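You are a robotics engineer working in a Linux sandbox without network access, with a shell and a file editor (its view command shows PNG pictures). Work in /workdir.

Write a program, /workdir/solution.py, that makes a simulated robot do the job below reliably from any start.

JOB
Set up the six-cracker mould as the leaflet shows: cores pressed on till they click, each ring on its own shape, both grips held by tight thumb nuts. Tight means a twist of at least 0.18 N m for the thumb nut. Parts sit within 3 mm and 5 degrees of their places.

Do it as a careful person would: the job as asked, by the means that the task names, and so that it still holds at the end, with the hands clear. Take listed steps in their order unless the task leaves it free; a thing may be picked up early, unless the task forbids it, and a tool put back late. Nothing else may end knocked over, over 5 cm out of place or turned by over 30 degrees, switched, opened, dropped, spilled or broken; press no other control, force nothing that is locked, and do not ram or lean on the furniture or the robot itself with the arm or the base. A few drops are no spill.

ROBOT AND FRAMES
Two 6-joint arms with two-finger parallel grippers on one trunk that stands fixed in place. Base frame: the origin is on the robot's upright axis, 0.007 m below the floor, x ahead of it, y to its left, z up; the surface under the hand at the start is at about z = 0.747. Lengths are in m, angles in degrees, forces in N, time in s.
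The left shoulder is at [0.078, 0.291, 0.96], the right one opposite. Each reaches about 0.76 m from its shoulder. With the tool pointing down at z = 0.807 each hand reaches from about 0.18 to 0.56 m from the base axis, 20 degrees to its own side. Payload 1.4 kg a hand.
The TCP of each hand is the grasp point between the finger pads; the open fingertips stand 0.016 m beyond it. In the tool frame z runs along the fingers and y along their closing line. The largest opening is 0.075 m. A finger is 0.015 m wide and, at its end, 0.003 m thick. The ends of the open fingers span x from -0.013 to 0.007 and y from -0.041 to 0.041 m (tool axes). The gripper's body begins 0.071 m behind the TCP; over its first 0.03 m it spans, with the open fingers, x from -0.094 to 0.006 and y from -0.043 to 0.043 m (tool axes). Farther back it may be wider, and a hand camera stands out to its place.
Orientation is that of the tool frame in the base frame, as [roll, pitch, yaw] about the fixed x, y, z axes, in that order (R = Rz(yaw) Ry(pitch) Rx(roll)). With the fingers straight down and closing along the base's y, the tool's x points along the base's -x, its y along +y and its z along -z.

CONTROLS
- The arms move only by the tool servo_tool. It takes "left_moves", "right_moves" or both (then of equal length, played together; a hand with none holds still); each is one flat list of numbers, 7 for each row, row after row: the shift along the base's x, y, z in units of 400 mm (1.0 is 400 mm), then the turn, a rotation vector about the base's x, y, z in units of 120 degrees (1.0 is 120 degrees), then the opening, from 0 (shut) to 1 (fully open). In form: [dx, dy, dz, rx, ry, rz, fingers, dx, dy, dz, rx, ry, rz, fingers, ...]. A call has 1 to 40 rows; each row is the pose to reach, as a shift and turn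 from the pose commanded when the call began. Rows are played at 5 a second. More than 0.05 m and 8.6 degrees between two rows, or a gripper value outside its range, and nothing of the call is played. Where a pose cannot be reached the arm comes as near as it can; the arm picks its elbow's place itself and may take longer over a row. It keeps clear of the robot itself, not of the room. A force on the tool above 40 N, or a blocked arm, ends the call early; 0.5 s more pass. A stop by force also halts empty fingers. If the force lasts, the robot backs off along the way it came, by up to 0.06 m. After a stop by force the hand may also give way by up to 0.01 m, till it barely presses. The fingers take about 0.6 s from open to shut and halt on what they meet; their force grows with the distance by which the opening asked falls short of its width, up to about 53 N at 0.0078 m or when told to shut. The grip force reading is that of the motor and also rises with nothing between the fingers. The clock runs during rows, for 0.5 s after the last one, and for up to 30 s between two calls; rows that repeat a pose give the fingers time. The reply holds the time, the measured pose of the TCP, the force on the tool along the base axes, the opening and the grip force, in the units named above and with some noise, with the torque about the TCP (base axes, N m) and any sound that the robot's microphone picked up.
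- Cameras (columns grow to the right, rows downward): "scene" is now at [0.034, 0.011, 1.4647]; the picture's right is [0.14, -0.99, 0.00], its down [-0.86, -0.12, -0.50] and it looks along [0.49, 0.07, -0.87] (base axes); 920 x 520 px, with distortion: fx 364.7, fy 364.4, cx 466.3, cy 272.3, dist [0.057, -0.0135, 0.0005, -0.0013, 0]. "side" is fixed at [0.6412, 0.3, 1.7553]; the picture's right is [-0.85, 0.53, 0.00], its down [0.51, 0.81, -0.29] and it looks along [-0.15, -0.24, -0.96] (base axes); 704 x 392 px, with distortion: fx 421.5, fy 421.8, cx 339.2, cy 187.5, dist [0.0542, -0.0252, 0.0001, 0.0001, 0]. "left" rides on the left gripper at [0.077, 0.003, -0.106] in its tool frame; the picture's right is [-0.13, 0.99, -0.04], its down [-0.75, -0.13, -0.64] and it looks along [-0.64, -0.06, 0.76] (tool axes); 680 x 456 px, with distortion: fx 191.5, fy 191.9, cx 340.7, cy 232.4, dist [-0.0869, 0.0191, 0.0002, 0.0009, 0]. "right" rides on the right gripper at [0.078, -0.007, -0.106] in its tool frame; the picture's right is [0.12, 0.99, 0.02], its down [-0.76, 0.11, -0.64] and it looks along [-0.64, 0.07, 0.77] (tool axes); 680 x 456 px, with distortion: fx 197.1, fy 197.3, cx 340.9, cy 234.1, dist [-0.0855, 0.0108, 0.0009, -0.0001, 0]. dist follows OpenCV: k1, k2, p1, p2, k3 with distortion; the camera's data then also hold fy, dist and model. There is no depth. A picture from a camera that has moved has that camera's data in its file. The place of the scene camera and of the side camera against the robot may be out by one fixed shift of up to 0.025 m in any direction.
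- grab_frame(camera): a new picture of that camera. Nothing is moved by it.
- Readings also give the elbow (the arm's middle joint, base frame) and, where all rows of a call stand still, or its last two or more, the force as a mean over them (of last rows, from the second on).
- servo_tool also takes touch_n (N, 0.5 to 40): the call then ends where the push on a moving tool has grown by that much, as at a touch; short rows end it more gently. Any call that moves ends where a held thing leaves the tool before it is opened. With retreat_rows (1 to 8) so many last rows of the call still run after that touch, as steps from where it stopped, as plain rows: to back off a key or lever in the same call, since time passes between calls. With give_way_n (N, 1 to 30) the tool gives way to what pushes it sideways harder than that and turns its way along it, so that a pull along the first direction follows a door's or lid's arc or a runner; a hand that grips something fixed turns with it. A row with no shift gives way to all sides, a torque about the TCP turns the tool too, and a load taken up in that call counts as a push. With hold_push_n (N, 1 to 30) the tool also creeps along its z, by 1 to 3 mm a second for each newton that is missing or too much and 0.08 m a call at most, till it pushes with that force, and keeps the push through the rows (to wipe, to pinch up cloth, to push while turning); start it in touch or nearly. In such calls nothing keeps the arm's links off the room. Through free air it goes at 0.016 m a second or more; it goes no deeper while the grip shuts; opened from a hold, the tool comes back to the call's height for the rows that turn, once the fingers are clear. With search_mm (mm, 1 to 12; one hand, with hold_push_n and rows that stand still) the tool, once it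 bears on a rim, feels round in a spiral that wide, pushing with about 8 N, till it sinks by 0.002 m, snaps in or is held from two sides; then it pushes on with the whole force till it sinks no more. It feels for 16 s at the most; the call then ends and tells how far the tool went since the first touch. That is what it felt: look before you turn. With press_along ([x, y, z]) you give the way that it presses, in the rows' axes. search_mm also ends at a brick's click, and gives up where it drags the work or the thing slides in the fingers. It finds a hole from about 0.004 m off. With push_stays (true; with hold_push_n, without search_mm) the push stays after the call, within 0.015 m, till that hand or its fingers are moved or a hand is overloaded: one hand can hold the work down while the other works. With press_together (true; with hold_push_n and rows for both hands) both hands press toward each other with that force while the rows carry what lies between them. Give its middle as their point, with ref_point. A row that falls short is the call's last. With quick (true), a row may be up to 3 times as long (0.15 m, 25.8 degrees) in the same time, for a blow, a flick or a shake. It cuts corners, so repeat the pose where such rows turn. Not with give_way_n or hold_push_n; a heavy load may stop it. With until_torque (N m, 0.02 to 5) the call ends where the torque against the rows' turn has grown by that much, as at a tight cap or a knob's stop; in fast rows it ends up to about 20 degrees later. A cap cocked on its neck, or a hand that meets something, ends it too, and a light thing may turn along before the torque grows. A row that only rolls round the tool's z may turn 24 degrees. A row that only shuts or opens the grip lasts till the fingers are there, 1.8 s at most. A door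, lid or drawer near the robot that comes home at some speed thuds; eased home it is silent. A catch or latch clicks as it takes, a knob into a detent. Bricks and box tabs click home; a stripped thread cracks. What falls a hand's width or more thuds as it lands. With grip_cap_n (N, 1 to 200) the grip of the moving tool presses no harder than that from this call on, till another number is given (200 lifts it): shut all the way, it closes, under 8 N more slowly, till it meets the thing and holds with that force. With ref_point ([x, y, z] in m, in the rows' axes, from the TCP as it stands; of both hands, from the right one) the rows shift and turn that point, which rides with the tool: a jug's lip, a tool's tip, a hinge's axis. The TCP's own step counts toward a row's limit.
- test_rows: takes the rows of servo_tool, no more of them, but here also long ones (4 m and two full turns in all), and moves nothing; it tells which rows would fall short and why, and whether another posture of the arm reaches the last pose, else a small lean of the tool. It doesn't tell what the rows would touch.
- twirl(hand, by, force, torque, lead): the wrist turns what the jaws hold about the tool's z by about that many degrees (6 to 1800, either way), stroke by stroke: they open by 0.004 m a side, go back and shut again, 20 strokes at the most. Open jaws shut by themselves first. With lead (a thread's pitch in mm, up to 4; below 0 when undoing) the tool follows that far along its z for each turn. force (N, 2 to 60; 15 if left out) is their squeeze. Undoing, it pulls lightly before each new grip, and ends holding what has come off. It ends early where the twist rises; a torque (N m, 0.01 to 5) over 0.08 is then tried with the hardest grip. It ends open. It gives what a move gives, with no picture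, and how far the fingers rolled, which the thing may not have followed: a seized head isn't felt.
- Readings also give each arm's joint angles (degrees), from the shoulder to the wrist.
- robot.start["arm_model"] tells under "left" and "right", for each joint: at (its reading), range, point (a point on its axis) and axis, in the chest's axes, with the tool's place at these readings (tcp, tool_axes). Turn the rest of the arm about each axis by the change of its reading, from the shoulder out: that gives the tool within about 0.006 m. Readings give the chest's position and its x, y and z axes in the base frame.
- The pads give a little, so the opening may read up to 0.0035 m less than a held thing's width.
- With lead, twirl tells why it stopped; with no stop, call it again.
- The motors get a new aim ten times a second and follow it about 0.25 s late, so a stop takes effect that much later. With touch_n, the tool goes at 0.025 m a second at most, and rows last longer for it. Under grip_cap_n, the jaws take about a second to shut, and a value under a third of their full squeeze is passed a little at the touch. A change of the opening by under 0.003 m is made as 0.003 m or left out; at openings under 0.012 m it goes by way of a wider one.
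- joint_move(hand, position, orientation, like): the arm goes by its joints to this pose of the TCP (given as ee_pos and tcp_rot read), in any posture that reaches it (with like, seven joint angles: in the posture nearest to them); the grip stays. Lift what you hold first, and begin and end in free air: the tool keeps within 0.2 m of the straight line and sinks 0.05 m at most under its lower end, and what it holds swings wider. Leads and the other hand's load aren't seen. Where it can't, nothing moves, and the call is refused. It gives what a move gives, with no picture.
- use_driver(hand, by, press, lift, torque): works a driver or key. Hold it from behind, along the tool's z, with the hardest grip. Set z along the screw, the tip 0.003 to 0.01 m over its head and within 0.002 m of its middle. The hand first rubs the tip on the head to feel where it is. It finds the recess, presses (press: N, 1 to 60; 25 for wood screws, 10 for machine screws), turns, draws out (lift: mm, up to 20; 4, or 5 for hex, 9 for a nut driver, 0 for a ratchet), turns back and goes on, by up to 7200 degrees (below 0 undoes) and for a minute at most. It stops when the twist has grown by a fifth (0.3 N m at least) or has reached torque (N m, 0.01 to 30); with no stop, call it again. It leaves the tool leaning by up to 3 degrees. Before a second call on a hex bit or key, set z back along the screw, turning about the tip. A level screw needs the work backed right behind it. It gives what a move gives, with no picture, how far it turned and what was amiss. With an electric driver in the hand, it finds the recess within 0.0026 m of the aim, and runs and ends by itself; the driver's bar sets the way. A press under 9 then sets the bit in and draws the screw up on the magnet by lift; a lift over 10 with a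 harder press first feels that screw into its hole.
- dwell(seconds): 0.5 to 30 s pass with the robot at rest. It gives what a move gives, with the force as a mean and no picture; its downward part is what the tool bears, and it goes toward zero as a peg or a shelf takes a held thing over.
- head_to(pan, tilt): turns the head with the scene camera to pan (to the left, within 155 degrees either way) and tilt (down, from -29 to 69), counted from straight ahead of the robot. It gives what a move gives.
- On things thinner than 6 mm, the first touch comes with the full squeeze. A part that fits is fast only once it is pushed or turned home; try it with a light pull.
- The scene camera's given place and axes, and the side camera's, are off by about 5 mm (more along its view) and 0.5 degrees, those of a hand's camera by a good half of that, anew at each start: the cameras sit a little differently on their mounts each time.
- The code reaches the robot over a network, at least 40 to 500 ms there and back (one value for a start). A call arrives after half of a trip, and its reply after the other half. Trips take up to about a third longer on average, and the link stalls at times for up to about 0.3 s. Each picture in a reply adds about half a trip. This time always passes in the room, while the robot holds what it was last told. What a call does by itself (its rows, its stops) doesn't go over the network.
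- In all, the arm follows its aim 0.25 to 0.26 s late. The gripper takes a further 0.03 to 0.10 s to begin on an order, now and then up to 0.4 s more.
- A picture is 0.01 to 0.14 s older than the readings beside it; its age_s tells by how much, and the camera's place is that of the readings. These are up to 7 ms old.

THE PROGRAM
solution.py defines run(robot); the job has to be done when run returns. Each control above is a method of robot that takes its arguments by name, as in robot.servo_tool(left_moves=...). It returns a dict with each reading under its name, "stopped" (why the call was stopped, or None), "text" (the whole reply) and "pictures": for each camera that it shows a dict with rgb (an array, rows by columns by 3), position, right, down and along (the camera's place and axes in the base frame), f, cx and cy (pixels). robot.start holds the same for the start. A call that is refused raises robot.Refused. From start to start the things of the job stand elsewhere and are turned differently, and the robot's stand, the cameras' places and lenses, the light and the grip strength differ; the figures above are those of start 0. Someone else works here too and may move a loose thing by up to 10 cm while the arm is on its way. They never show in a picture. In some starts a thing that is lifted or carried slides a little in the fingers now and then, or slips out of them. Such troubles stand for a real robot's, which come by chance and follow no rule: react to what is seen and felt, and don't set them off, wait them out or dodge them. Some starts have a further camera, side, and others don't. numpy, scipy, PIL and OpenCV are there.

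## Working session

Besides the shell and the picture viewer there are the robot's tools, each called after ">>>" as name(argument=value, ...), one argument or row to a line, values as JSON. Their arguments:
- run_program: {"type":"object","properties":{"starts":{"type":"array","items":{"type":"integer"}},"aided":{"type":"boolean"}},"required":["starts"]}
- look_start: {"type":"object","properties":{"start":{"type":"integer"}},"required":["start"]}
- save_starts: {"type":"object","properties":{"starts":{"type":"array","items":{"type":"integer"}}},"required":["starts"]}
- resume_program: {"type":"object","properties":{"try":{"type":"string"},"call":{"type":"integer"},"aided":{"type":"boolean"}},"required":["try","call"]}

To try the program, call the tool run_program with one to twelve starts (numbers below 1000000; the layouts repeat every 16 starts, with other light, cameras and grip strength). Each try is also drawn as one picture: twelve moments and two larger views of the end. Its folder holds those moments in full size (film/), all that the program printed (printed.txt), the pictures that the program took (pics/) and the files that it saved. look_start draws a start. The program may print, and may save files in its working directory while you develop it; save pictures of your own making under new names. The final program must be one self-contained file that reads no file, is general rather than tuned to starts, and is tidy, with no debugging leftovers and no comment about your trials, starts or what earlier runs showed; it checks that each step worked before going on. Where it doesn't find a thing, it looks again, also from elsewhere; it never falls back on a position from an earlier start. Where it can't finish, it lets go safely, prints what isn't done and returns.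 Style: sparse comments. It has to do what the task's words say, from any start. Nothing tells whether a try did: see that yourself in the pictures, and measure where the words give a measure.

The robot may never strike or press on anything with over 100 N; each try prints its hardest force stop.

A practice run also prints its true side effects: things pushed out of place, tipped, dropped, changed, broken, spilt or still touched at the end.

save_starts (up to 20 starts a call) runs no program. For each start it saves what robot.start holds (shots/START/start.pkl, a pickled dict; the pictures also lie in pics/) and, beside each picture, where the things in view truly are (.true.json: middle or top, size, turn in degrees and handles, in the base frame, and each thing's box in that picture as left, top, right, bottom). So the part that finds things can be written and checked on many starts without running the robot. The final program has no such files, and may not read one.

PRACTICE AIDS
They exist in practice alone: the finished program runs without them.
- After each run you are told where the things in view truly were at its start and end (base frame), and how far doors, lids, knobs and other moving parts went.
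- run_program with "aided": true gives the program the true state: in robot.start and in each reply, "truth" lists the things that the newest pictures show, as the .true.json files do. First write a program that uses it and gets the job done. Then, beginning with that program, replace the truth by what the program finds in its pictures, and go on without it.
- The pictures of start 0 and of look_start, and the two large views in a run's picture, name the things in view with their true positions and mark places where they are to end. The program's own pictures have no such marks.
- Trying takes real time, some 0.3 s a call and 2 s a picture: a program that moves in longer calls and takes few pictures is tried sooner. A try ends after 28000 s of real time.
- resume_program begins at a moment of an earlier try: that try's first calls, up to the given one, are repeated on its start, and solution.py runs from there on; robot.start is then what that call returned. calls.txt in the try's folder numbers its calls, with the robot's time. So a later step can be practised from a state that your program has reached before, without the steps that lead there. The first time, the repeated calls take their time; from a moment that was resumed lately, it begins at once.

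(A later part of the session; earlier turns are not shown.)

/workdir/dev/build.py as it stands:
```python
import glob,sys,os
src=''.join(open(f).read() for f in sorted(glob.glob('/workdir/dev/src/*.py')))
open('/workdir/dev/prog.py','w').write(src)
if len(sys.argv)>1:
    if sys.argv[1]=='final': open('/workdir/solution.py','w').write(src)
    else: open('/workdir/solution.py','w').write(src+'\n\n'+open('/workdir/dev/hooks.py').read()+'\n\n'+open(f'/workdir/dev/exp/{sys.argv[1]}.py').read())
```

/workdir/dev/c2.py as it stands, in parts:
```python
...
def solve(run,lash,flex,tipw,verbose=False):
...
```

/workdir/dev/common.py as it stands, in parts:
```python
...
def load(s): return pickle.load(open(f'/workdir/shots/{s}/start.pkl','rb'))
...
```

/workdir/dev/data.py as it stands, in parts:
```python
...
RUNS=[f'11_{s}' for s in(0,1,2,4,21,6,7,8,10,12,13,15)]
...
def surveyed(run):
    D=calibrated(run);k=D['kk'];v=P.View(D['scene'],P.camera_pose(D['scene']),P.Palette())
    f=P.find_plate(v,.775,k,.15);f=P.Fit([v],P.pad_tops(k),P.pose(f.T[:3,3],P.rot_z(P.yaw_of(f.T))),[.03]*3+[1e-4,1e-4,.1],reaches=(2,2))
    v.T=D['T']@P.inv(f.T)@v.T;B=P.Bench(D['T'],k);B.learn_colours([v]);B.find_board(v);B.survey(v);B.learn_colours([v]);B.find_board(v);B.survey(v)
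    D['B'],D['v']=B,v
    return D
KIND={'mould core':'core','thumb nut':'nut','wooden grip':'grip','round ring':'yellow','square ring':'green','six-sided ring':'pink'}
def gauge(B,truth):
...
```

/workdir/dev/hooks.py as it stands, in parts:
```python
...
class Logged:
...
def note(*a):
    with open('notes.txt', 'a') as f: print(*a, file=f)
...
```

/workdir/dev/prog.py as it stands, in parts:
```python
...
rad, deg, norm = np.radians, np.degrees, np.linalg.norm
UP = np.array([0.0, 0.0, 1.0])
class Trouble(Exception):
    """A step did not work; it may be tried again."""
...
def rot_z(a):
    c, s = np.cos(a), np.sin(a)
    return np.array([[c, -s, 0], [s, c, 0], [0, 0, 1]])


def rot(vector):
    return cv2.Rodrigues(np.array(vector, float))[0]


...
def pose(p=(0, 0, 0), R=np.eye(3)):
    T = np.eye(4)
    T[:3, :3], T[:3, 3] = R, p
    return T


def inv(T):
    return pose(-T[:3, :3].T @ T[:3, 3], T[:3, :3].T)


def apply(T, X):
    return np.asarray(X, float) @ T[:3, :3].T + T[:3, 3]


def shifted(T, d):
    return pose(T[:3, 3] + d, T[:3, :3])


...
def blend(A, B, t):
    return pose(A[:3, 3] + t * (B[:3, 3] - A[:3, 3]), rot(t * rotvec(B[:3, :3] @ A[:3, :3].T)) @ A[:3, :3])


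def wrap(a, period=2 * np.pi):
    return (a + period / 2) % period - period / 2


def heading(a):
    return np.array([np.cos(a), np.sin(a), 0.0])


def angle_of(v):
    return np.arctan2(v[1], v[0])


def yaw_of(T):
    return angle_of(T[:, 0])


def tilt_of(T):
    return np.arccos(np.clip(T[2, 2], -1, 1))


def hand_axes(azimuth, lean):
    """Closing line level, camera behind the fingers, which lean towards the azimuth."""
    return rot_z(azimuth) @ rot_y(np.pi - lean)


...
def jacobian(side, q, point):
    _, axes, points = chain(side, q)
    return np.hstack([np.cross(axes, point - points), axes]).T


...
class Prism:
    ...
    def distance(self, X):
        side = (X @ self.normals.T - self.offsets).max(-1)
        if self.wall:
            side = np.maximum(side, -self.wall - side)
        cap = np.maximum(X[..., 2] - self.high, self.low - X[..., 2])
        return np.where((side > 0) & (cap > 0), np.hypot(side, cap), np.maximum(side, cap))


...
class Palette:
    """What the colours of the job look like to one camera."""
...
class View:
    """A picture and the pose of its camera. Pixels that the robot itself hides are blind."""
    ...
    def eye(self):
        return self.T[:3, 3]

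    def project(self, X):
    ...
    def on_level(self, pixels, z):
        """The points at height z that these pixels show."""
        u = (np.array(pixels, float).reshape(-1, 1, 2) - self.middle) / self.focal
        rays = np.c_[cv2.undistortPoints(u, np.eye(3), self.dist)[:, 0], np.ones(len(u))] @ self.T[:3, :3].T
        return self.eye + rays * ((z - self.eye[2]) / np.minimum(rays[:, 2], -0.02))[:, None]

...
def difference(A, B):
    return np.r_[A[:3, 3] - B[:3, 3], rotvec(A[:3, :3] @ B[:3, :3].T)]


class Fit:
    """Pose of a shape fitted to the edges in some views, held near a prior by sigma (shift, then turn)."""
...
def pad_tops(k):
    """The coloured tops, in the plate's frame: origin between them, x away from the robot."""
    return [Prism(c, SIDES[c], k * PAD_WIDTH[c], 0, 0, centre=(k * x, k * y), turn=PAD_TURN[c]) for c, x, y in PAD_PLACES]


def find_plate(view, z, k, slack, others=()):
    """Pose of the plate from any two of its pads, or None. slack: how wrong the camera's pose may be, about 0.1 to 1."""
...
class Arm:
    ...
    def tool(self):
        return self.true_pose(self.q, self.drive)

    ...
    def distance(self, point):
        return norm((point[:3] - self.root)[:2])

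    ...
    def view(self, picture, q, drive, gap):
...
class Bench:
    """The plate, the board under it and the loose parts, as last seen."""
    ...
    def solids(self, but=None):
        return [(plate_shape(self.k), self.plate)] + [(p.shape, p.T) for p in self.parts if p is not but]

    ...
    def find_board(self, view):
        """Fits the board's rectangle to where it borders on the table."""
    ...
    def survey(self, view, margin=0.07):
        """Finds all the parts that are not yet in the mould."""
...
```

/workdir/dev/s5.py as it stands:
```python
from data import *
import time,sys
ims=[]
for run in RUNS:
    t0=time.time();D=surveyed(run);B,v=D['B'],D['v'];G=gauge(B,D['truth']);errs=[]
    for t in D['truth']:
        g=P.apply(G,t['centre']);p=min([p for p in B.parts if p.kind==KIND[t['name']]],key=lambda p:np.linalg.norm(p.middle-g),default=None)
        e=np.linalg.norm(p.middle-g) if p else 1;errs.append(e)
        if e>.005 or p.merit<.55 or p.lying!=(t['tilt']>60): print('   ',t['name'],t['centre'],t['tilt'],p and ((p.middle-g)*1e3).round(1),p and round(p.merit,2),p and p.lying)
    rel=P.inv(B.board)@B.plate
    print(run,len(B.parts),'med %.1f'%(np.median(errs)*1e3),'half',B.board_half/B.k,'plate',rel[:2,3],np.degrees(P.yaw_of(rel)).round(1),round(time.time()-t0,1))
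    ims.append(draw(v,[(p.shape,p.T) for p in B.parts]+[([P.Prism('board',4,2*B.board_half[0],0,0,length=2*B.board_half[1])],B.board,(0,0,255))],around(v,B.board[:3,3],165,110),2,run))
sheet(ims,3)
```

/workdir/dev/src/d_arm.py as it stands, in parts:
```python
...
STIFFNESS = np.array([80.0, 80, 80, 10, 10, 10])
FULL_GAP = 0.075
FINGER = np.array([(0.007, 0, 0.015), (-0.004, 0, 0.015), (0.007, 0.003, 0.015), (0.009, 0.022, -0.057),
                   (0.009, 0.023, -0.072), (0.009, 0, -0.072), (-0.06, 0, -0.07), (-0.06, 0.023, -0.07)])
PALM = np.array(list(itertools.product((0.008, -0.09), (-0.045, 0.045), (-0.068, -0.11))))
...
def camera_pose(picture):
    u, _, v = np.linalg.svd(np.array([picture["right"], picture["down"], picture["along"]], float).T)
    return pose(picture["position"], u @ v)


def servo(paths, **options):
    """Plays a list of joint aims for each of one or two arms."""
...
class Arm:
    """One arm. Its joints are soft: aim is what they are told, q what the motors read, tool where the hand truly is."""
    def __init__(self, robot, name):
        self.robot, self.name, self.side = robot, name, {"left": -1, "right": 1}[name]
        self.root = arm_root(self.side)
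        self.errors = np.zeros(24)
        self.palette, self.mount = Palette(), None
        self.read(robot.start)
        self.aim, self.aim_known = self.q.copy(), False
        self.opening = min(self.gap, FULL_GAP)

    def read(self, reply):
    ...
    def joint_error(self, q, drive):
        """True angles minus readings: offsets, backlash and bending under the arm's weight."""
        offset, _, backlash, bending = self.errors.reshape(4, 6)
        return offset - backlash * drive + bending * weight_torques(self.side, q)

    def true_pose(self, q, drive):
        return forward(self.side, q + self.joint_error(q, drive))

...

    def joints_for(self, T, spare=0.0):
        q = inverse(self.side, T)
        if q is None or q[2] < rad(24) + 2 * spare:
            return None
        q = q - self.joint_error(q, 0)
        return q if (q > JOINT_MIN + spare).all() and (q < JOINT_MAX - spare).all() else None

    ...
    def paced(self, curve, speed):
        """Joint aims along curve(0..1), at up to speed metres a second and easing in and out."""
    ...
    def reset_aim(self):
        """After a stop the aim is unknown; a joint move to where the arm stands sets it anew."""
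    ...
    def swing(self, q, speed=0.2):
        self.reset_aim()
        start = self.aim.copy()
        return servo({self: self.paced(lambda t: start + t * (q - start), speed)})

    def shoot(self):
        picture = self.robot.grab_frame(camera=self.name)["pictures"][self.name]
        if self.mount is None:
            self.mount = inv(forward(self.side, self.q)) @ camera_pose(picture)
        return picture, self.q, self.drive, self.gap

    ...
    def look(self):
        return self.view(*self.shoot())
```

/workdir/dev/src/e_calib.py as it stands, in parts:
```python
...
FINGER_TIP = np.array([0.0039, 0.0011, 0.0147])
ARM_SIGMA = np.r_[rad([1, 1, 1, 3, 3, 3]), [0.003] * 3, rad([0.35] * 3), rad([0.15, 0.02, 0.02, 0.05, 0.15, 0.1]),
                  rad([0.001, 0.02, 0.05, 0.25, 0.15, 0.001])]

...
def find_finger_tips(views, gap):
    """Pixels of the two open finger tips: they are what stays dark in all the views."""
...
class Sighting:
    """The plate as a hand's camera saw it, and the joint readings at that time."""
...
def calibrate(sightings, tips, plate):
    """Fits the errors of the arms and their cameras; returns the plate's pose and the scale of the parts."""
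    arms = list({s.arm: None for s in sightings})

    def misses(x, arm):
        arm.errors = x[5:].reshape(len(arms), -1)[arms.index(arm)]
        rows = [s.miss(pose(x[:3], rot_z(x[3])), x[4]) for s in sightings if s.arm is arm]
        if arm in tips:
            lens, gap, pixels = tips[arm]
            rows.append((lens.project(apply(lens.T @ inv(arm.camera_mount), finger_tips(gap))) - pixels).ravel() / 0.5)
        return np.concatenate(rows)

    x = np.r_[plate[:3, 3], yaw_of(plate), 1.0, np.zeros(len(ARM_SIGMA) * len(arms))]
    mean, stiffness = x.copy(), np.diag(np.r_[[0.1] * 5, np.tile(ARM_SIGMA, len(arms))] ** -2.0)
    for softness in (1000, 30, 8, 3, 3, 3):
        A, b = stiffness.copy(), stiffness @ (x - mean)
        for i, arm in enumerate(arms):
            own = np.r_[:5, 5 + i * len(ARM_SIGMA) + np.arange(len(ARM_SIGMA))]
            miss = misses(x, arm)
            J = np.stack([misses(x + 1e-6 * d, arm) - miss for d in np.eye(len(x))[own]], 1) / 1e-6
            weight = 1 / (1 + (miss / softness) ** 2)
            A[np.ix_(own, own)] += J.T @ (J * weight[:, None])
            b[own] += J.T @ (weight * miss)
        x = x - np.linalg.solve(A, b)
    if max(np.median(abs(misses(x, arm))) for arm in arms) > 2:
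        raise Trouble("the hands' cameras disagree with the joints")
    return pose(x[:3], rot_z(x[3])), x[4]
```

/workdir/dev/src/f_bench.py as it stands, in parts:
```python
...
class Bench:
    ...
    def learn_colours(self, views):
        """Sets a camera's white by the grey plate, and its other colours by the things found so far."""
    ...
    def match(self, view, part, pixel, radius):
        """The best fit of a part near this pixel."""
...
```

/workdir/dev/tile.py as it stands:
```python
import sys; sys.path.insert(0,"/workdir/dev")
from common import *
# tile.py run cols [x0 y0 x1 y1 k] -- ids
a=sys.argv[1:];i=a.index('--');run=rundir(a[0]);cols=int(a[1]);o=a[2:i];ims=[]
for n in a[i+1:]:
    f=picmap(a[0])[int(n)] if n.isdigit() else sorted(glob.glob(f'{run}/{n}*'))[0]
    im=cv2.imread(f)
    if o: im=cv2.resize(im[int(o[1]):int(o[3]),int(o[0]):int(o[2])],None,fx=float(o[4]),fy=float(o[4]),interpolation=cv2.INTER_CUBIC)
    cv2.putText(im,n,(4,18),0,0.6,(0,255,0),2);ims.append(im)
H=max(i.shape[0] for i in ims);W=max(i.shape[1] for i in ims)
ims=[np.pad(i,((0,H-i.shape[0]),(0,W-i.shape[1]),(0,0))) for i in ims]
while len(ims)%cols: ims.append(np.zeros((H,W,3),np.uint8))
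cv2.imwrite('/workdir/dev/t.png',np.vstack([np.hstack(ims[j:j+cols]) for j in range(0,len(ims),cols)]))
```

View /workdir/dev/t.png

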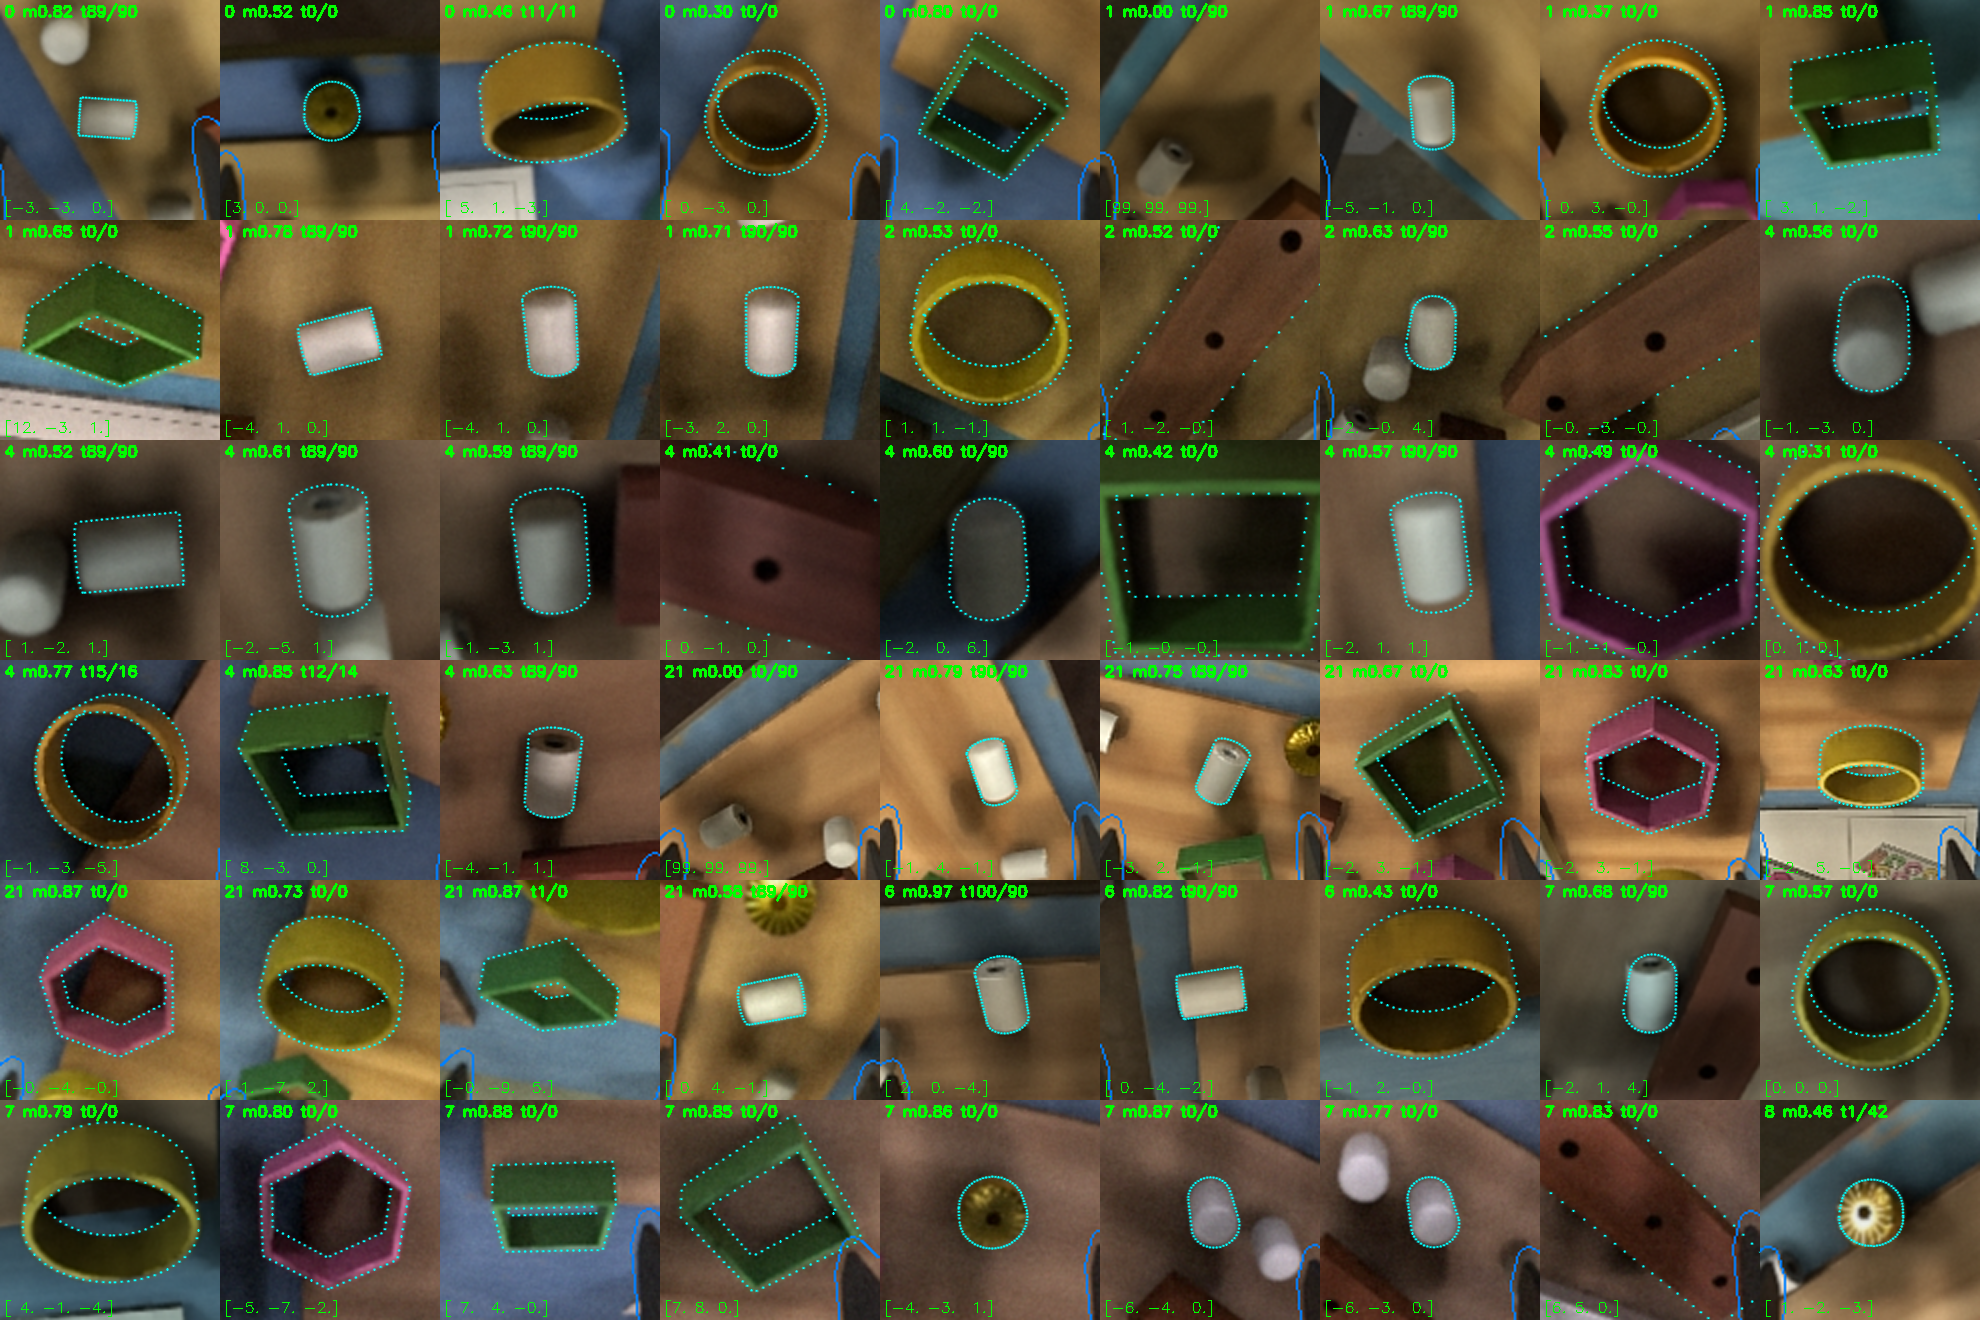

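```bash
cd /workdir
cat > dev/s7.py <<'E'
from data import *
for run in RUNS:
    D=surveyed(run);B=D['B']
    for a in D['arms'].values():
        vs=[a.view(*s) for b,s,_ in D['cal'] if b is a]
        if vs: B.learn_colours(vs)
    R=[];G=gauge(B,D['truth']);out=[]
    for a,shot,t,tr in D['thing']:
        if 'ring' not in t['name'] and 'nut' not in t['name'] and not('core' in t['name'] and t['tilt']==0): continue
        v=a.view(*shot);X=[];U=[]
        for x in tr:
            if x['tilt']!=0: continue
            g=P.apply(G,x['centre']);p=min([p for p in B.parts if p.kind==KIND[x['name']]],key=lambda p:np.linalg.norm(p.middle-g))
            if np.linalg.norm(p.middle-g)>.01 or np.linalg.norm(g-v.eye)>.4: continue
            f=B.match(v,p,v.project(p.middle),.012)
            if f and f.merit>.5 and f.seen>.8: X.append(g);U.append((f.T[:3,3]-v.eye)/np.linalg.norm(f.T[:3,3]-v.eye))
        if len(X)<4: continue
        X=np.array(X);U=np.array(U)
        def r(d):
            w=X-v.eye-d[:3];return np.r_[(np.cross(U@P.rot(d[3:]).T,w)).ravel()/.0006,d[3:]/.015]
        d=P.least_squares(r,np.zeros(6),loss='soft_l1').x
        tip=v.tool[:3,3]-[0,0,.06];zb=np.median([P.apply(G,x['centre'])[2]-x['size'][2]/2 for x in D['truth'] if x['tilt']==0])
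        out.append('%s%.2f:%+.0f'%(a.name[0],a.distance(tip),1e3*((d[:3]+np.cross(d[3:],tip-v.eye))[2]-zb+B.board[2,3])))
    print(run,' '.join(out))
E
python3 dev/s7.py
```

```text
11_0 l0.33:-0
11_1 l0.47:+2 r0.49:-2
11_2 l0.45:-0
11_4 r0.34:+1
11_21 l0.47:-1 l0.44:-0 l0.47:+3 r0.52:-2 r0.49:+0
11_6 l0.41:+0 l0.40:+3 r0.46:+1 r0.40:+2 r0.44:+1 r0.46:+1 r0.47:+1
11_7 l0.43:-0 l0.39:+1 l0.31:-0 r0.41:-1 r0.37:+1 r0.39:+2 r0.41:+2 r0.44:-1
11_8 l0.54:+0 r0.40:-1 r0.46:+0
11_10 r0.41:-1 r0.42:-1
11_12 l0.41:-1 l0.54:+1 r0.39:-1 r0.34:-0 r0.38:+1 r0.41:+1 r0.45:+4
11_13 r0.31:+2 r0.37:+2 r0.28:+1
11_15 l0.48:-0 r0.49:+1
```

```bash
cd /workdir && python3 - <<'E'
s=open('dev/src/d_arm.py').read()
s=s.replace('FULL_GAP = 0.075\n','FULL_GAP = 0.075\nSLIDING_LAG = rad([0.24, 0.8, 0.2, 0.2, 0.38, 0.34])\n')
s=s.replace("        self.errors = np.zeros(24)\n","        self.errors, self.lag = np.zeros(24), SLIDING_LAG.copy()\n        self.held, self.hold = None, None\n")
s=s.replace('''    def joints_for(self, T, spare=0.0):''','''    def joints_for(self, T, spare=0.0, drive=0):''').replace("q = q - self.joint_error(q, 0)","q = q - self.joint_error(q, drive)")
s=s.replace('''    def shoot(self):''','''    def solve(self, T, drive=0):
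        q = self.joints_for(T, rad(-2), drive)
        if q is None:
            raise Trouble("a pose is out of reach")
        return q

    def glide(self, T, speed=0.12):
        self.reset_aim()
        start = self.true_pose(self.aim, 0)
        return servo({self: self.paced(lambda t: self.solve(blend(start, T, t)), speed)})

    def run_up(self, T, point):
        """A step of the joints that lowers the point straight by about 3 cm with every joint turning, so that none sticks."""
        J = jacobian(self.side, self.solve(T), point)
        step = rad([1.0, 2.8, 2.3, 0, 0, 2.0])
        step[3:5] = np.linalg.solve(J[:2, 3:5], -J[:2] @ step)
        return step, -J[2] @ step

    def land(self, T, point=None, height=0.03, rows=4, learn=False):
        """Comes down to a pose from straight above it, allowing for the joints' friction."""
        self.reset_aim()
        step, drop = self.run_up(T, T[:3, 3] if point is None else point)
        way = np.sign(step)
        goal = self.solve(T, way) + way * self.lag
        top, start = goal - step * height / drop - way * self.lag, self.aim.copy()
        path = self.paced(lambda t: start + t * (top - start), 0.15) + list(np.linspace(top + way * self.lag, goal, rows + 1)[1:])
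        reply = servo({self: path})
        if learn and not reply["stopped"]:
            self.lag = np.clip(self.lag + 0.2 * (way * (goal - self.q) - self.lag), 0.3 * SLIDING_LAG, 2 * SLIDING_LAG)
        return reply

    def pushing(self, q, point, force):
        """The aim at which the arm, held up at q, bears on the point with this force."""
        return q + jacobian(self.side, q + self.joint_error(q, 0), point)[:3].T @ force / STIFFNESS

    def fingers(self, opening, force=200):
        self.opening = float(np.clip(opening, 0, FULL_GAP))
        return servo({self: [self.aim] * 3}, grip_cap_n=force)

    def shoot(self):''')
open('dev/src/d_arm.py','w').write(s)
s=open('dev/src/e_calib.py').read()
s=s.replace("x = np.r_[plate[:3, 3], yaw_of(plate), 1.0, np.zeros(len(ARM_SIGMA) * len(arms))]","x = np.r_[plate[:3, 3], yaw_of(plate), 1.0, np.tile(ARM_MEAN, len(arms))]")
s=s.replace("ARM_SIGMA = np.r_[rad([1, 1, 1, 3, 3, 3]), [0.003] * 3, rad([0.35] * 3), rad([0.15, 0.02, 0.02, 0.05, 0.15, 0.1]),\n                  rad([0.001, 0.02, 0.05, 0.25, 0.15, 0.001])]",
"ARM_MEAN = rad(np.r_[np.zeros(12), 0.09, 0, 0, 0, 0.04, 0, 0, 0, 0, 0.2, 0, 0])\nARM_SIGMA = np.r_[rad([1, 0.7, 0.7, 3, 3, 3]), [0.003] * 3, rad([0.35] * 3), rad([0.1, 0.02, 0.02, 0.05, 0.1, 0.1]),\n                  rad([0.001, 0.02, 0.05, 0.2, 0.15, 0.001])]")
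open('dev/src/e_calib.py','w').write(s)
E
cat > dev/src/h_job.py <<'E'


# ---------------------------------------------------------------- the job

# Reach, bearing off the plate, height, azimuth, lean and roll of the views in which a hand gets to know its errors.
CALIBRATION_VIEWS = [
    (0.50, 0, 0.15, 0, 35, 0), (0.58, 0, 0.12, 0, 45, 0), (0.50, 18, 0.11, -50, 30, 20), (0.44, 12, 0.10, -30, 15, 0),
    (0.38, 25, 0.10, -45, 5, 0), (0.36, 0, 0.17, 0, 35, 0), (0.42, -12, 0.10, 30, 15, 0), (0.50, -14, 0.11, 45, 30, -20),
    (0.53, 0, 0.09, 0, 20, 25), (0.44, 0, 0.08, 0, 0, 0), (0.38, -10, 0.08, 75, -5, 0), (0.52, 5, 0.08, -10, 15, -25)]
WORK_HEIGHT = 0.775


class Cell:
    """The robot at the bench: what it sees and how it gets about."""

    def __init__(self, robot):
        self.robot, self.arms = robot, [Arm(robot, "left"), Arm(robot, "right")]
        self.palette, self.head_error = Palette(), np.eye(4)
        self.bench, self.centre = None, np.array([0.6, 0, WORK_HEIGHT])

    def park(self, arm):
        outward = np.clip(rad(30) - arm.side * arm.bearing(self.centre), 0, rad(50))
        q = np.r_[-outward, rad([-15, 90, 65, 0, 0])]
        if abs(arm.q - q).max() > rad(4):
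            arm.swing(q)

    def overview(self):
        picture = self.robot.grab_frame(camera="scene")["pictures"]["scene"]
        return View(picture, self.head_error @ camera_pose(picture), self.palette)

    def get_bearings(self):
        for arm in self.arms:
            arm.opening = FULL_GAP
            self.park(arm)
        view = self.overview()
        fit = find_plate(view, WORK_HEIGHT, 1, 0.15)
        self.centre = view.on_level(view.project(fit.T[:3, 3]), WORK_HEIGHT)[0]
        for arm in self.arms:
            self.park(arm)
        self.robot.head_to(pan=float(deg(angle_of(self.centre))), tilt=55.0)
        self.hands = [arm for arm in self.arms if arm.distance(self.centre) < 0.8]
        shots, sightings, tips = {}, [], {}
        for arm in self.hands:
            shots[arm] = []
            for reach, off, height, azimuth, lean, roll in CALIBRATION_VIEWS:
                bearing = arm.bearing(self.centre) - arm.side * rad(off)
                place = (arm.root + min(reach, arm.distance(self.centre) - 0.02) * heading(bearing)) * [1, 1, 0]
                axes = hand_axes(bearing - arm.side * rad(azimuth), rad(lean)) @ rot_z(arm.side * rad(roll))
                q = arm.joints_for(pose(place + (WORK_HEIGHT + height) * UP, axes))
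                if q is not None and not arm.swing(q)["stopped"]:
                    shots[arm].append(arm.shoot())
            self.park(arm)
            views = [arm.view(*shot) for shot in shots[arm]]
            pixels = find_finger_tips(views, arm.gap)
            if pixels is not None:
                tips[arm] = (views[0], arm.gap, pixels)
            for shot, view in zip(shots[arm], views):
                fit = find_plate(view, WORK_HEIGHT, 1, 1)
                if fit:
                    sightings.append(Sighting(arm, shot, view, Fit([view], pad_tops(1), fit.T, [1] * 6, reaches=(2, 2)), 1))
                    plate = fit.T
        self.bench = bench = Bench(*calibrate(sightings, tips, plate))
        view = self.overview()
        fit = find_plate(view, bench.plate[2, 3], bench.k, 0.15)
        level = pose(fit.T[:3, 3], rot_z(yaw_of(fit.T)))
        fit = Fit([view], pad_tops(bench.k), level, [0.03] * 3 + [1e-4, 1e-4, 0.1], reaches=(2, 2))
        self.head_error = bench.plate @ inv(fit.T)
        view.T = self.head_error @ view.T
        for _ in range(2):
            bench.learn_colours([view])
            bench.find_board(view)
            bench.survey(view)
        for arm in self.hands:
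            bench.learn_colours([arm.view(*shot) for shot in shots[arm]])
E
cat >> dev/hooks.py <<'E'
class _P(_pk.Pickler):
    def persistent_id(s, o):
        if isinstance(o, Logged): return '#robot'
        if isinstance(o, type) and globals().get(o.__name__) is o and o.__module__ == Logged.__module__: return o.__name__
    def reducer_override(s, o):
        if type(o).__module__ == Logged.__module__ and globals().get(type(o).__name__) is type(o):
            import copyreg; return copyreg._reconstructor, (type(o), object, None), o.__dict__
        return NotImplemented
def save(job, label=''):
    r = job.robot; r.dwell(seconds=0.5)
    with open(f'state_{r.n}.pkl', 'wb') as f: _P(f).dump(job)
    note('STATE', r.n, label)
def restore(robot, path):
    class U(_pk.Unpickler):
        def persistent_load(s, i): return robot if i == '#robot' else globals()[i]
    robot.n = int(path.split('_')[-1][:-4])
    return U(open('/workdir/runs/' + path, 'rb')).load()
def mm(x): return (np.array(x) * 1e3).round(1)
E
cat > dev/exp/core1.py <<'E'
PINCH = np.array([0.001, 0, 0.008])
def grasp_pose(point, az, lean):
    R = hand_axes(az, lean); return pose(point - R @ PINCH, R)
def over(a, T, h): a.swing(a.solve(shifted(T, h * UP)))
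def pick(cell, a, part, az, lean, dz, opening, force=200):
    B = cell.bench; a.opening = opening
    over(a, grasp_pose(part.middle, az, lean), 0.06)
    v = a.look(); f = B.match(v, part, v.project(part.middle), 0.012); part.T = f.T
    period = {'grip': np.pi, 'green': np.pi / 2, 'pink': np.pi / 3}.get(part.kind)
    if period: az += wrap(yaw_of(part.T) - az, period)
    T = grasp_pose(part.middle + dz * UP, az, lean)
    a.land(T, learn=True, height=0.035); note('land err', mm(difference(a.tool, T)[:3]))
    v = a.look(); f = B.match(v, part, v.project(part.middle), 0.005); note('second look', mm(f.T[:3, 3] - part.middle), f.merit, f.T[2, 2])
    if f.T[2, 2] > .9 and not period: part.T = f.T
    a.hold = inv(a.tool) @ part.T; a.hold[1, 3] = 0
    r = a.fingers(0, force); note('gap', mm(a.gap), r[a.name + '_gripper_force'])
    a.glide(shifted(T, 0.07 * UP)); a.look()
def say(a, r, target, label):
    P = a.tool @ a.hold
    note(label, a.robot.n, mm(P[:3, 3] - target), 'tilt %.1f' % deg(tilt_of(P)), r[a.name + '_contact_force'], mm(a.gap), r['stopped'], {k: v for k, v in r.items() if 'sound' in k})
def run(robot):
    robot = Logged(robot); cell = Cell(robot); cell.get_bearings(); save(cell)
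    B = cell.bench; k = B.k; a = cell.arms[0]
    part = min([p for p in B.parts if p.kind == 'core'], key=lambda p: norm(p.middle - [0.332, 0.107, 0.768]))
    lean = rad(12)
    pick(cell, a, part, a.bearing(part.middle), lean, 0.002, 0.04)
    seat = apply(B.plate, k * np.array([-0.04, 0.078, 0.013]))
    def pose_for(p):
        R = hand_axes(a.bearing(seat), lean); return pose(p - R @ a.hold[:3, 3], R)
    over(a, pose_for(seat), 0.05)
    r = a.land(pose_for(seat + 0.018 * UP), learn=True); v = a.look()
    f = Fit([v], pad_tops(k), B.plate, [0.002] * 3 + [0.003] * 2 + [0.01], [(part.shape, a.tool @ a.hold)])
    note('plate', mm(difference(f.T, B.plate)), f.count); B.plate = f.T; seat = apply(B.plate, k * np.array([-0.04, 0.078, 0.013]))
    a.held = part; save(cell, 'hover')
    r = a.land(pose_for(seat + 0.005 * UP)); say(a, r, seat, 'landed'); a.look()
    for F in (5, 10, 15, 20, 25, 30):
        q = a.solve(pose_for(seat * [1, 1, 0] + (a.tool @ a.hold)[2, 3] * UP))
        goal = a.pushing(q, seat - 0.008 * UP, -F * UP)
        r = servo({a: list(np.linspace(a.aim, goal, 5)[1:])}); say(a, r, seat, f'press {F}')
        if F in (10, 30): a.look()
    note(r['text'])
    r = servo({a: list(np.linspace(a.aim, a.q, 8)[1:])}); say(a, r, seat, 'relaxed')
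    a.fingers(0.04); a.look(); a.glide(shifted(a.tool, 0.05 * UP)); a.look()
E
python3 dev/build.py core1
```

```text
(no output)
```

>>> run_program(
  starts=[0],
  aided=true,
)

```text
start 0: the program ran to its end; ended at 109 s after 84 calls; force stops 0; side effects: none; picture: runs/012_start0/film.png
truly, at the start (base frame, m): round ring middle [0.702, 0.274, 0.761], turned -53.0 degrees; six-sided ring middle [0.529, 0.263, 0.765], turned -44.0 degrees; square ring middle [0.452, 0.314, 0.765], turned -28.0 degrees; round ring middle [0.447, -0.223, 0.765], turned -37.0 degrees; six-sided ring middle [0.354, -0.178, 0.765], turned 37.0 degrees; square ring middle [0.57, -0.22, 0.765], turned -106.0 degrees; wooden grip middle [0.429, 0.158, 0.765], turned 63.0 degrees; wooden grip middle [0.37, -0.025, 0.765], turned 86.0 degrees; mould core middle [0.393, 0.211, 0.764], turned 46.0 degrees; mould core middle [0.292, 0.14, 0.755], turned -129.0 degrees; mould core middle [0.332, 0.107, 0.768], turned 144.0 degrees; mould core middle [0.322, 0.064, 0.764], turned 60.0 degrees; mould core middle [0.316, -0.01, 0.764], turned 74.0 degrees; mould core middle [0.319, -0.083, 0.764], turned -97.0 degrees; thumb nut middle [0.322, 0.266, 0.754], turned -180.0 degrees; thumb nut middle [0.277, -0.143, 0.763], turned 152.0 degrees
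truly, at the end (base frame, m): round ring middle [0.702, 0.274, 0.761], turned -53.0 degrees; six-sided ring middle [0.529, 0.263, 0.765], turned -44.0 degrees; square ring middle [0.452, 0.314, 0.765], turned -28.0 degrees; round ring middle [0.447, -0.223, 0.765], turned -37.0 degrees; six-sided ring middle [0.354, -0.178, 0.765], turned 37.0 degrees; square ring middle [0.57, -0.22, 0.765], turned -106.0 degrees; wooden grip middle [0.429, 0.158, 0.765], turned 63.0 degrees; wooden grip middle [0.37, -0.025, 0.765], turned 86.0 degrees; mould core middle [0.394, 0.212, 0.764], turned 53.0 degrees; mould core middle [0.292, 0.14, 0.755], turned -129.0 degrees; mould core middle [0.536, 0.034, 0.779], turned -98.0 degrees; mould core middle [0.323, 0.065, 0.764], turned 51.0 degrees; mould core middle [0.317, -0.008, 0.764], turned 61.0 degrees; mould core middle [0.319, -0.085, 0.764], turned -82.0 degrees; thumb nut middle [0.322, 0.266, 0.754], turned -180.0 degrees; thumb nut middle [0.277, -0.143, 0.763], turned 152.0 degrees
```

```bash
cd /workdir && cat runs/012_start0/notes.txt; ls runs/012_start0/pics | tail -9; grep grab runs/012_start0/calls.txt | tail -9
```

```text
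STATE 58 
land err [-1.   0.3 -0.9]
second look [ 4.1 -3.4 -3.8] 0.42144005797630135 -2.924803012405046e-05
gap 16.3 52.6
plate [-0.5 -1.1  0.2  0.2 -0.2 -0.8] 187
STATE 69 hover
landed 70 [ 1.6 -0.7  9.6] tilt 0.8 [6.4, -2.2, 3.3] 16.3 None {}
press 5 72 [1.4 0.2 8.8] tilt 0.7 [-5.6, 1.9, 2.7] 16.3 None {}
press 10 73 [ 0.6 -1.1  7.8] tilt 0.6 [-3.3, 1.0, 9.9] 16.3 None {}
press 15 75 [ 0.8 -0.7  6.9] tilt 0.5 [1.5, -0.7, 14.0] 16.3 None {}
press 20 76 [ 0.1 -0.6  5.7] tilt 0.4 [0.1, 0.3, 17.9] 16.3 None {}
press 25 77 [-0.7  0.2  4.2] tilt 0.3 [-2.0, 1.0, 24.2] 16.3 None {}
press 30 78 [-3.9 -0.  -1.8] tilt 0.7 [-1.3, 0.9, 27.9] 16.3 None {}
t: 103.1
left_ee_pos: [0.5094, 0.1042, 0.8012]
left_tcp_rot: [179.4, 13.0, 156.0]
left_contact_force: [-1.3, 0.9, 27.9]
left_torque: [0.02, 0.01, -0.06]
left_finger_gap: 0.0163
left_gripper_force: 52.9
left_joint angles: [23.7, 54.8, 0.0, 64.3, 47.9, 90.5, -0.3]
left_elbow: [0.2759, 0.2049, 1.112]
right_ee_pos: [0.3567, -0.2987, 1.1256]
right_tcp_rot: [180.0, 40.2, -179.3]
right_contact_force: [2.4, 0.4, 3.5]
right_torque: [0.06, -0.02, 0.06]
right_finger_gap: 0.0751
right_gripper_force: 0.2
right_joint angles: [0.1, -14.5, 0.0, 89.3, 64.9, 89.6, -0.5]
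right_elbow: [0.014, -0.2999, 1.216]
left joints allow a turn about the tool's z of: [120.0, -120.0]
chest position: [-0.0004, -0.0001, 0.9599]
chest axes: [[1.0, 0.0, 0.0005], [0.0, 1.0, 0.0001], [-0.0005, -0.0001, 1.0]]
head pan, tilt: [3.1, 54.9]
relaxed 80 [ 1.5 -0.5  9.2] tilt 0.9 [-1.8, 0.8, 2.4] 16.3 None {}
085_left.png
089_left.json
089_left.png
095_left.json
095_left.png
098_left.json
098_left.png
101_left.json
101_left.png
60 81.6 s grab_frame
62 83.6 s grab_frame
65 86.9 s grab_frame
68 91.1 s grab_frame
71 94.4 s grab_frame
74 97.4 s grab_frame
79 103.3 s grab_frame
82 106.9 s grab_frame
84 108.7 s grab_frame
```

```bash
cd /workdir && python3 dev/tile.py 12_0 3 240 100 440 300 3 -- 60 62 65 68 71 74 79 82 84
```

```text
(no output)
```

View /workdir/dev/t.png

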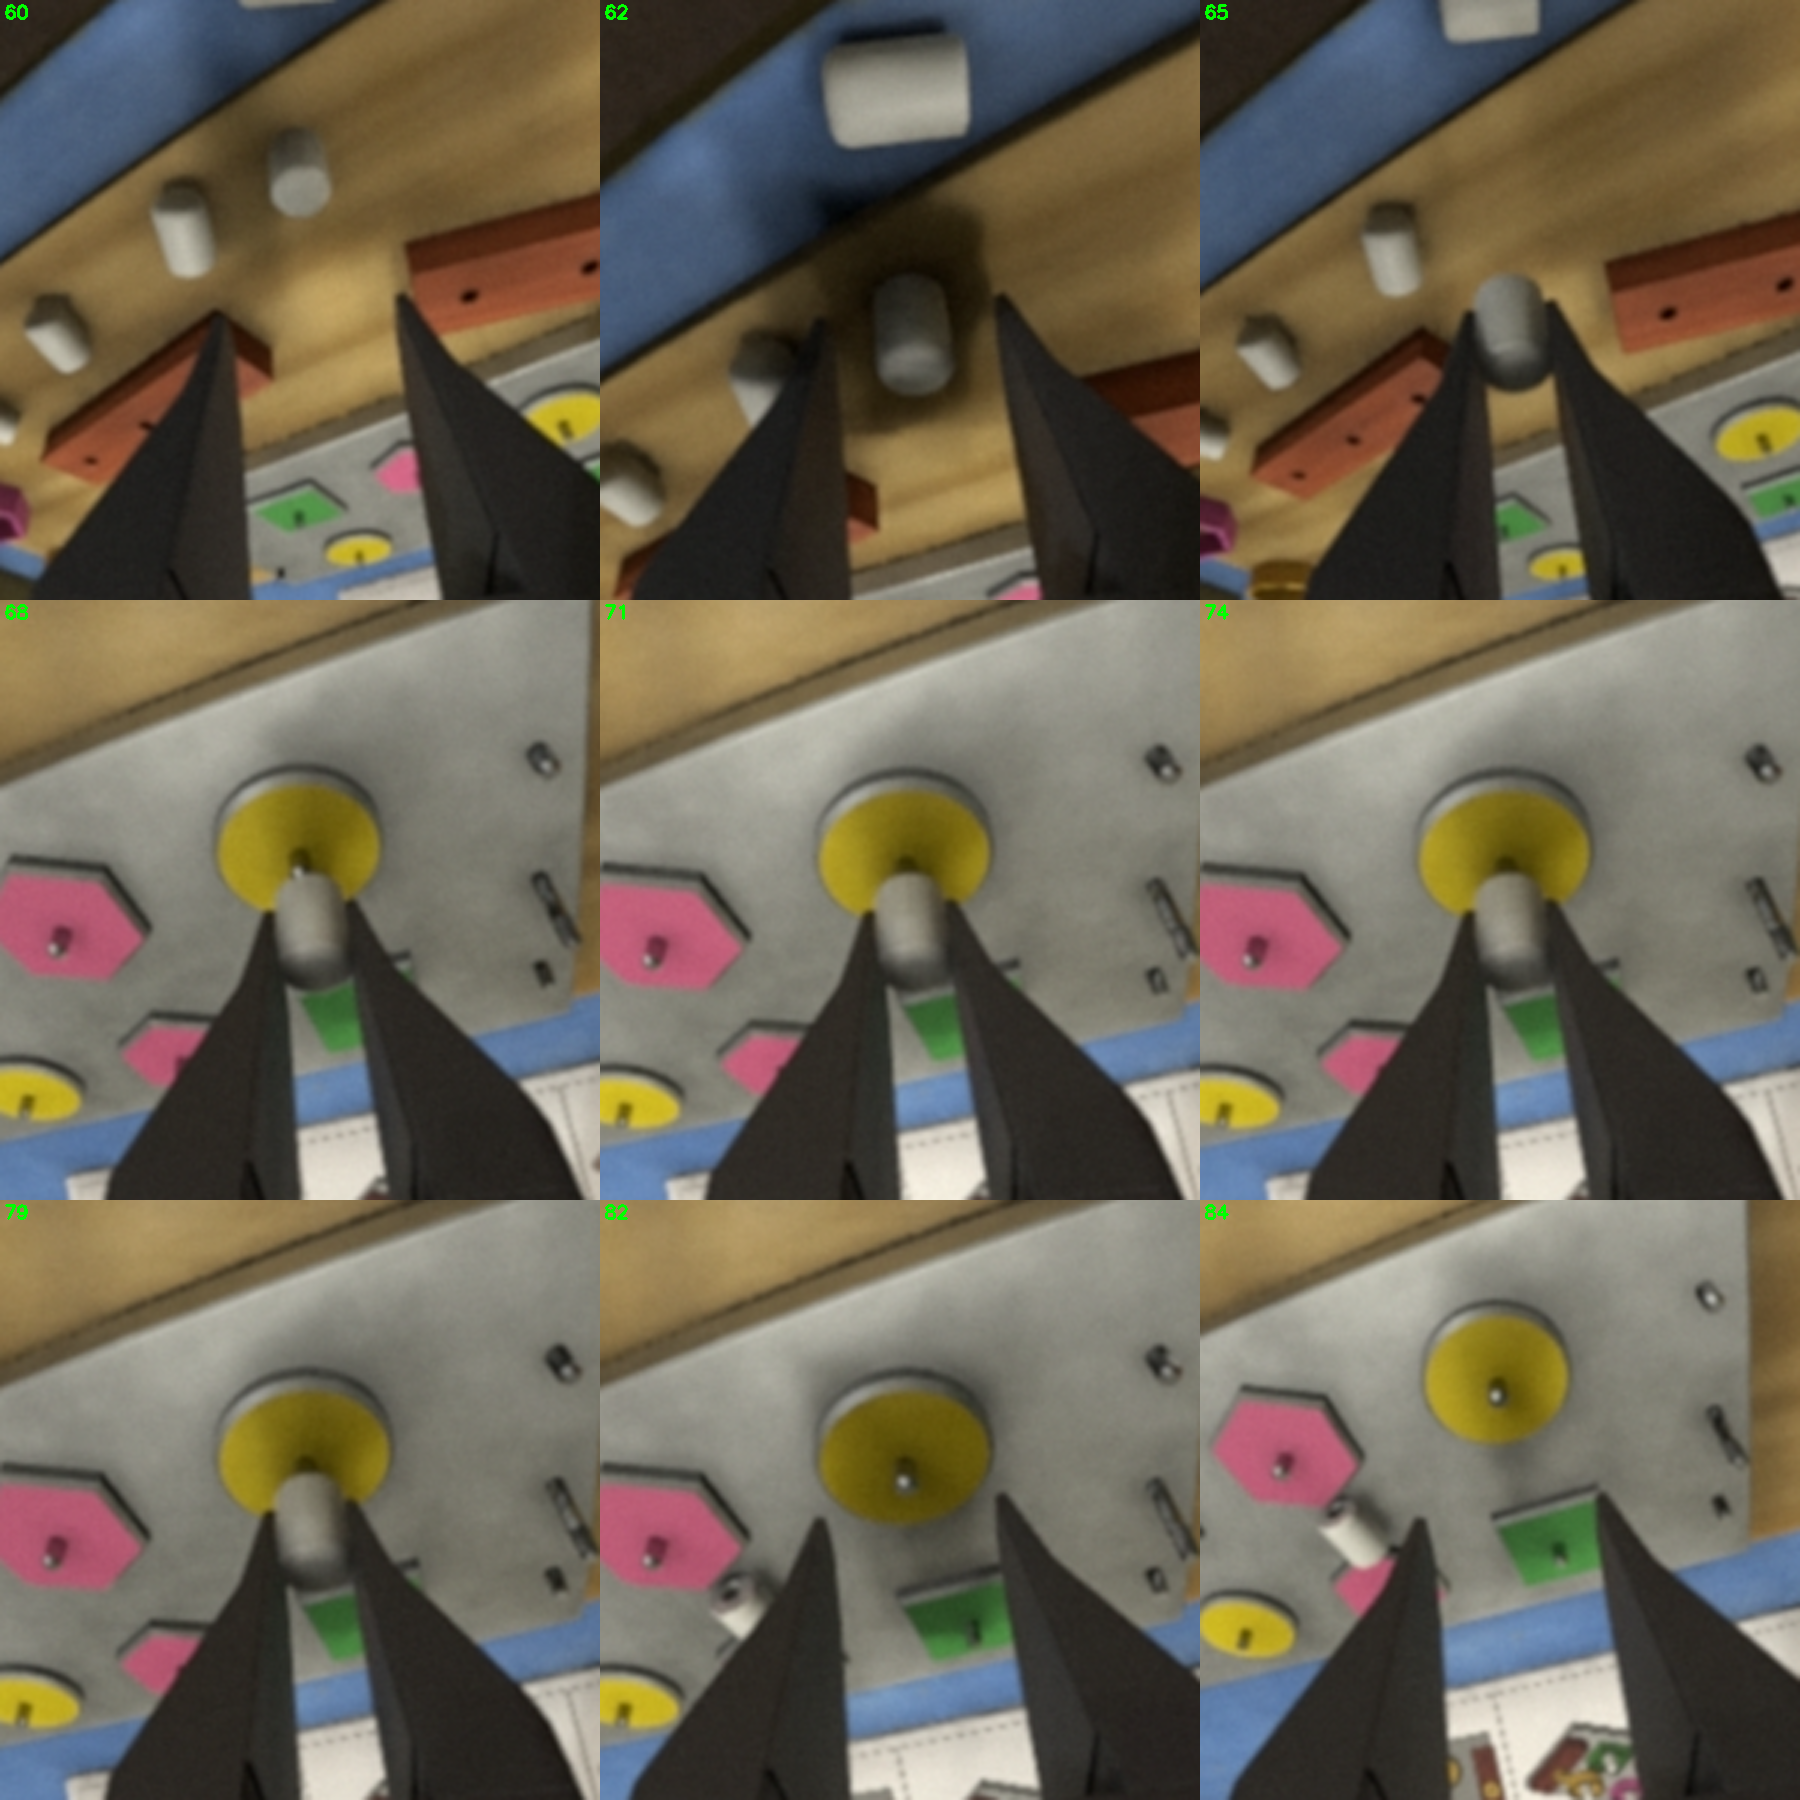

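```bash
cd /workdir
python3 - <<'E'
s=open('/workdir/dev/exp/core1.py').read()
base=s[:s.index("def run(robot)")]
base+='''def seen(a, B, target):
    v = a.look(); f = Fit([v], pad_tops(B.k), B.plate, [0.01] * 3 + [0.02] * 3, [(a.held.shape, a.tool @ a.hold)] + B.solids(a.held)[1:], reaches=(10, 6, 3, 2))
    return inv(f.T) @ a.tool @ a.hold - pose(target, np.zeros((3, 3)))
'''
open('/workdir/dev/exp/base.txt','w').write(base)
open('/workdir/dev/exp/core2.py','w').write(base+'''def run(robot):
    robot = Logged(robot); cell = restore(robot, '012_start0/state_69.pkl')
    B = cell.bench; k = B.k; a = cell.arms[0]; lean = rad(12); loc = k * np.array([-0.04, 0.078, 0.013])
    seat = apply(B.plate, loc)
    def pose_for(p):
        R = hand_axes(a.bearing(seat), lean); return pose(p - R @ a.hold[:3, 3], R)
    for dx in (-2, -1, 0, 1, 2):
      for dy in (-1.5, -0.5, 0.5, 1.5):
        r = a.land(pose_for(apply(B.plate, loc + [dx / 1e3, dy / 1e3, 0.005]))); p1 = seen(a, B, loc)[:3, 3]; m1 = apply(inv(B.plate), (a.tool @ a.hold)[:3, 3]) - loc
        goal = a.pushing(a.q, seat - 0.003 * UP, -5 * UP)
        r = servo({a: list(np.linspace(a.aim, goal, 4)[1:])})
        note(dx, dy, 'motor', mm(m1), 'seen', mm(p1), mm(seen(a, B, loc)[:3, 3]), r['stopped'], {k: v for k, v in r.items() if 'sound' in k})
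''')
E
python3 dev/build.py core2
```

```text
(no output)
```

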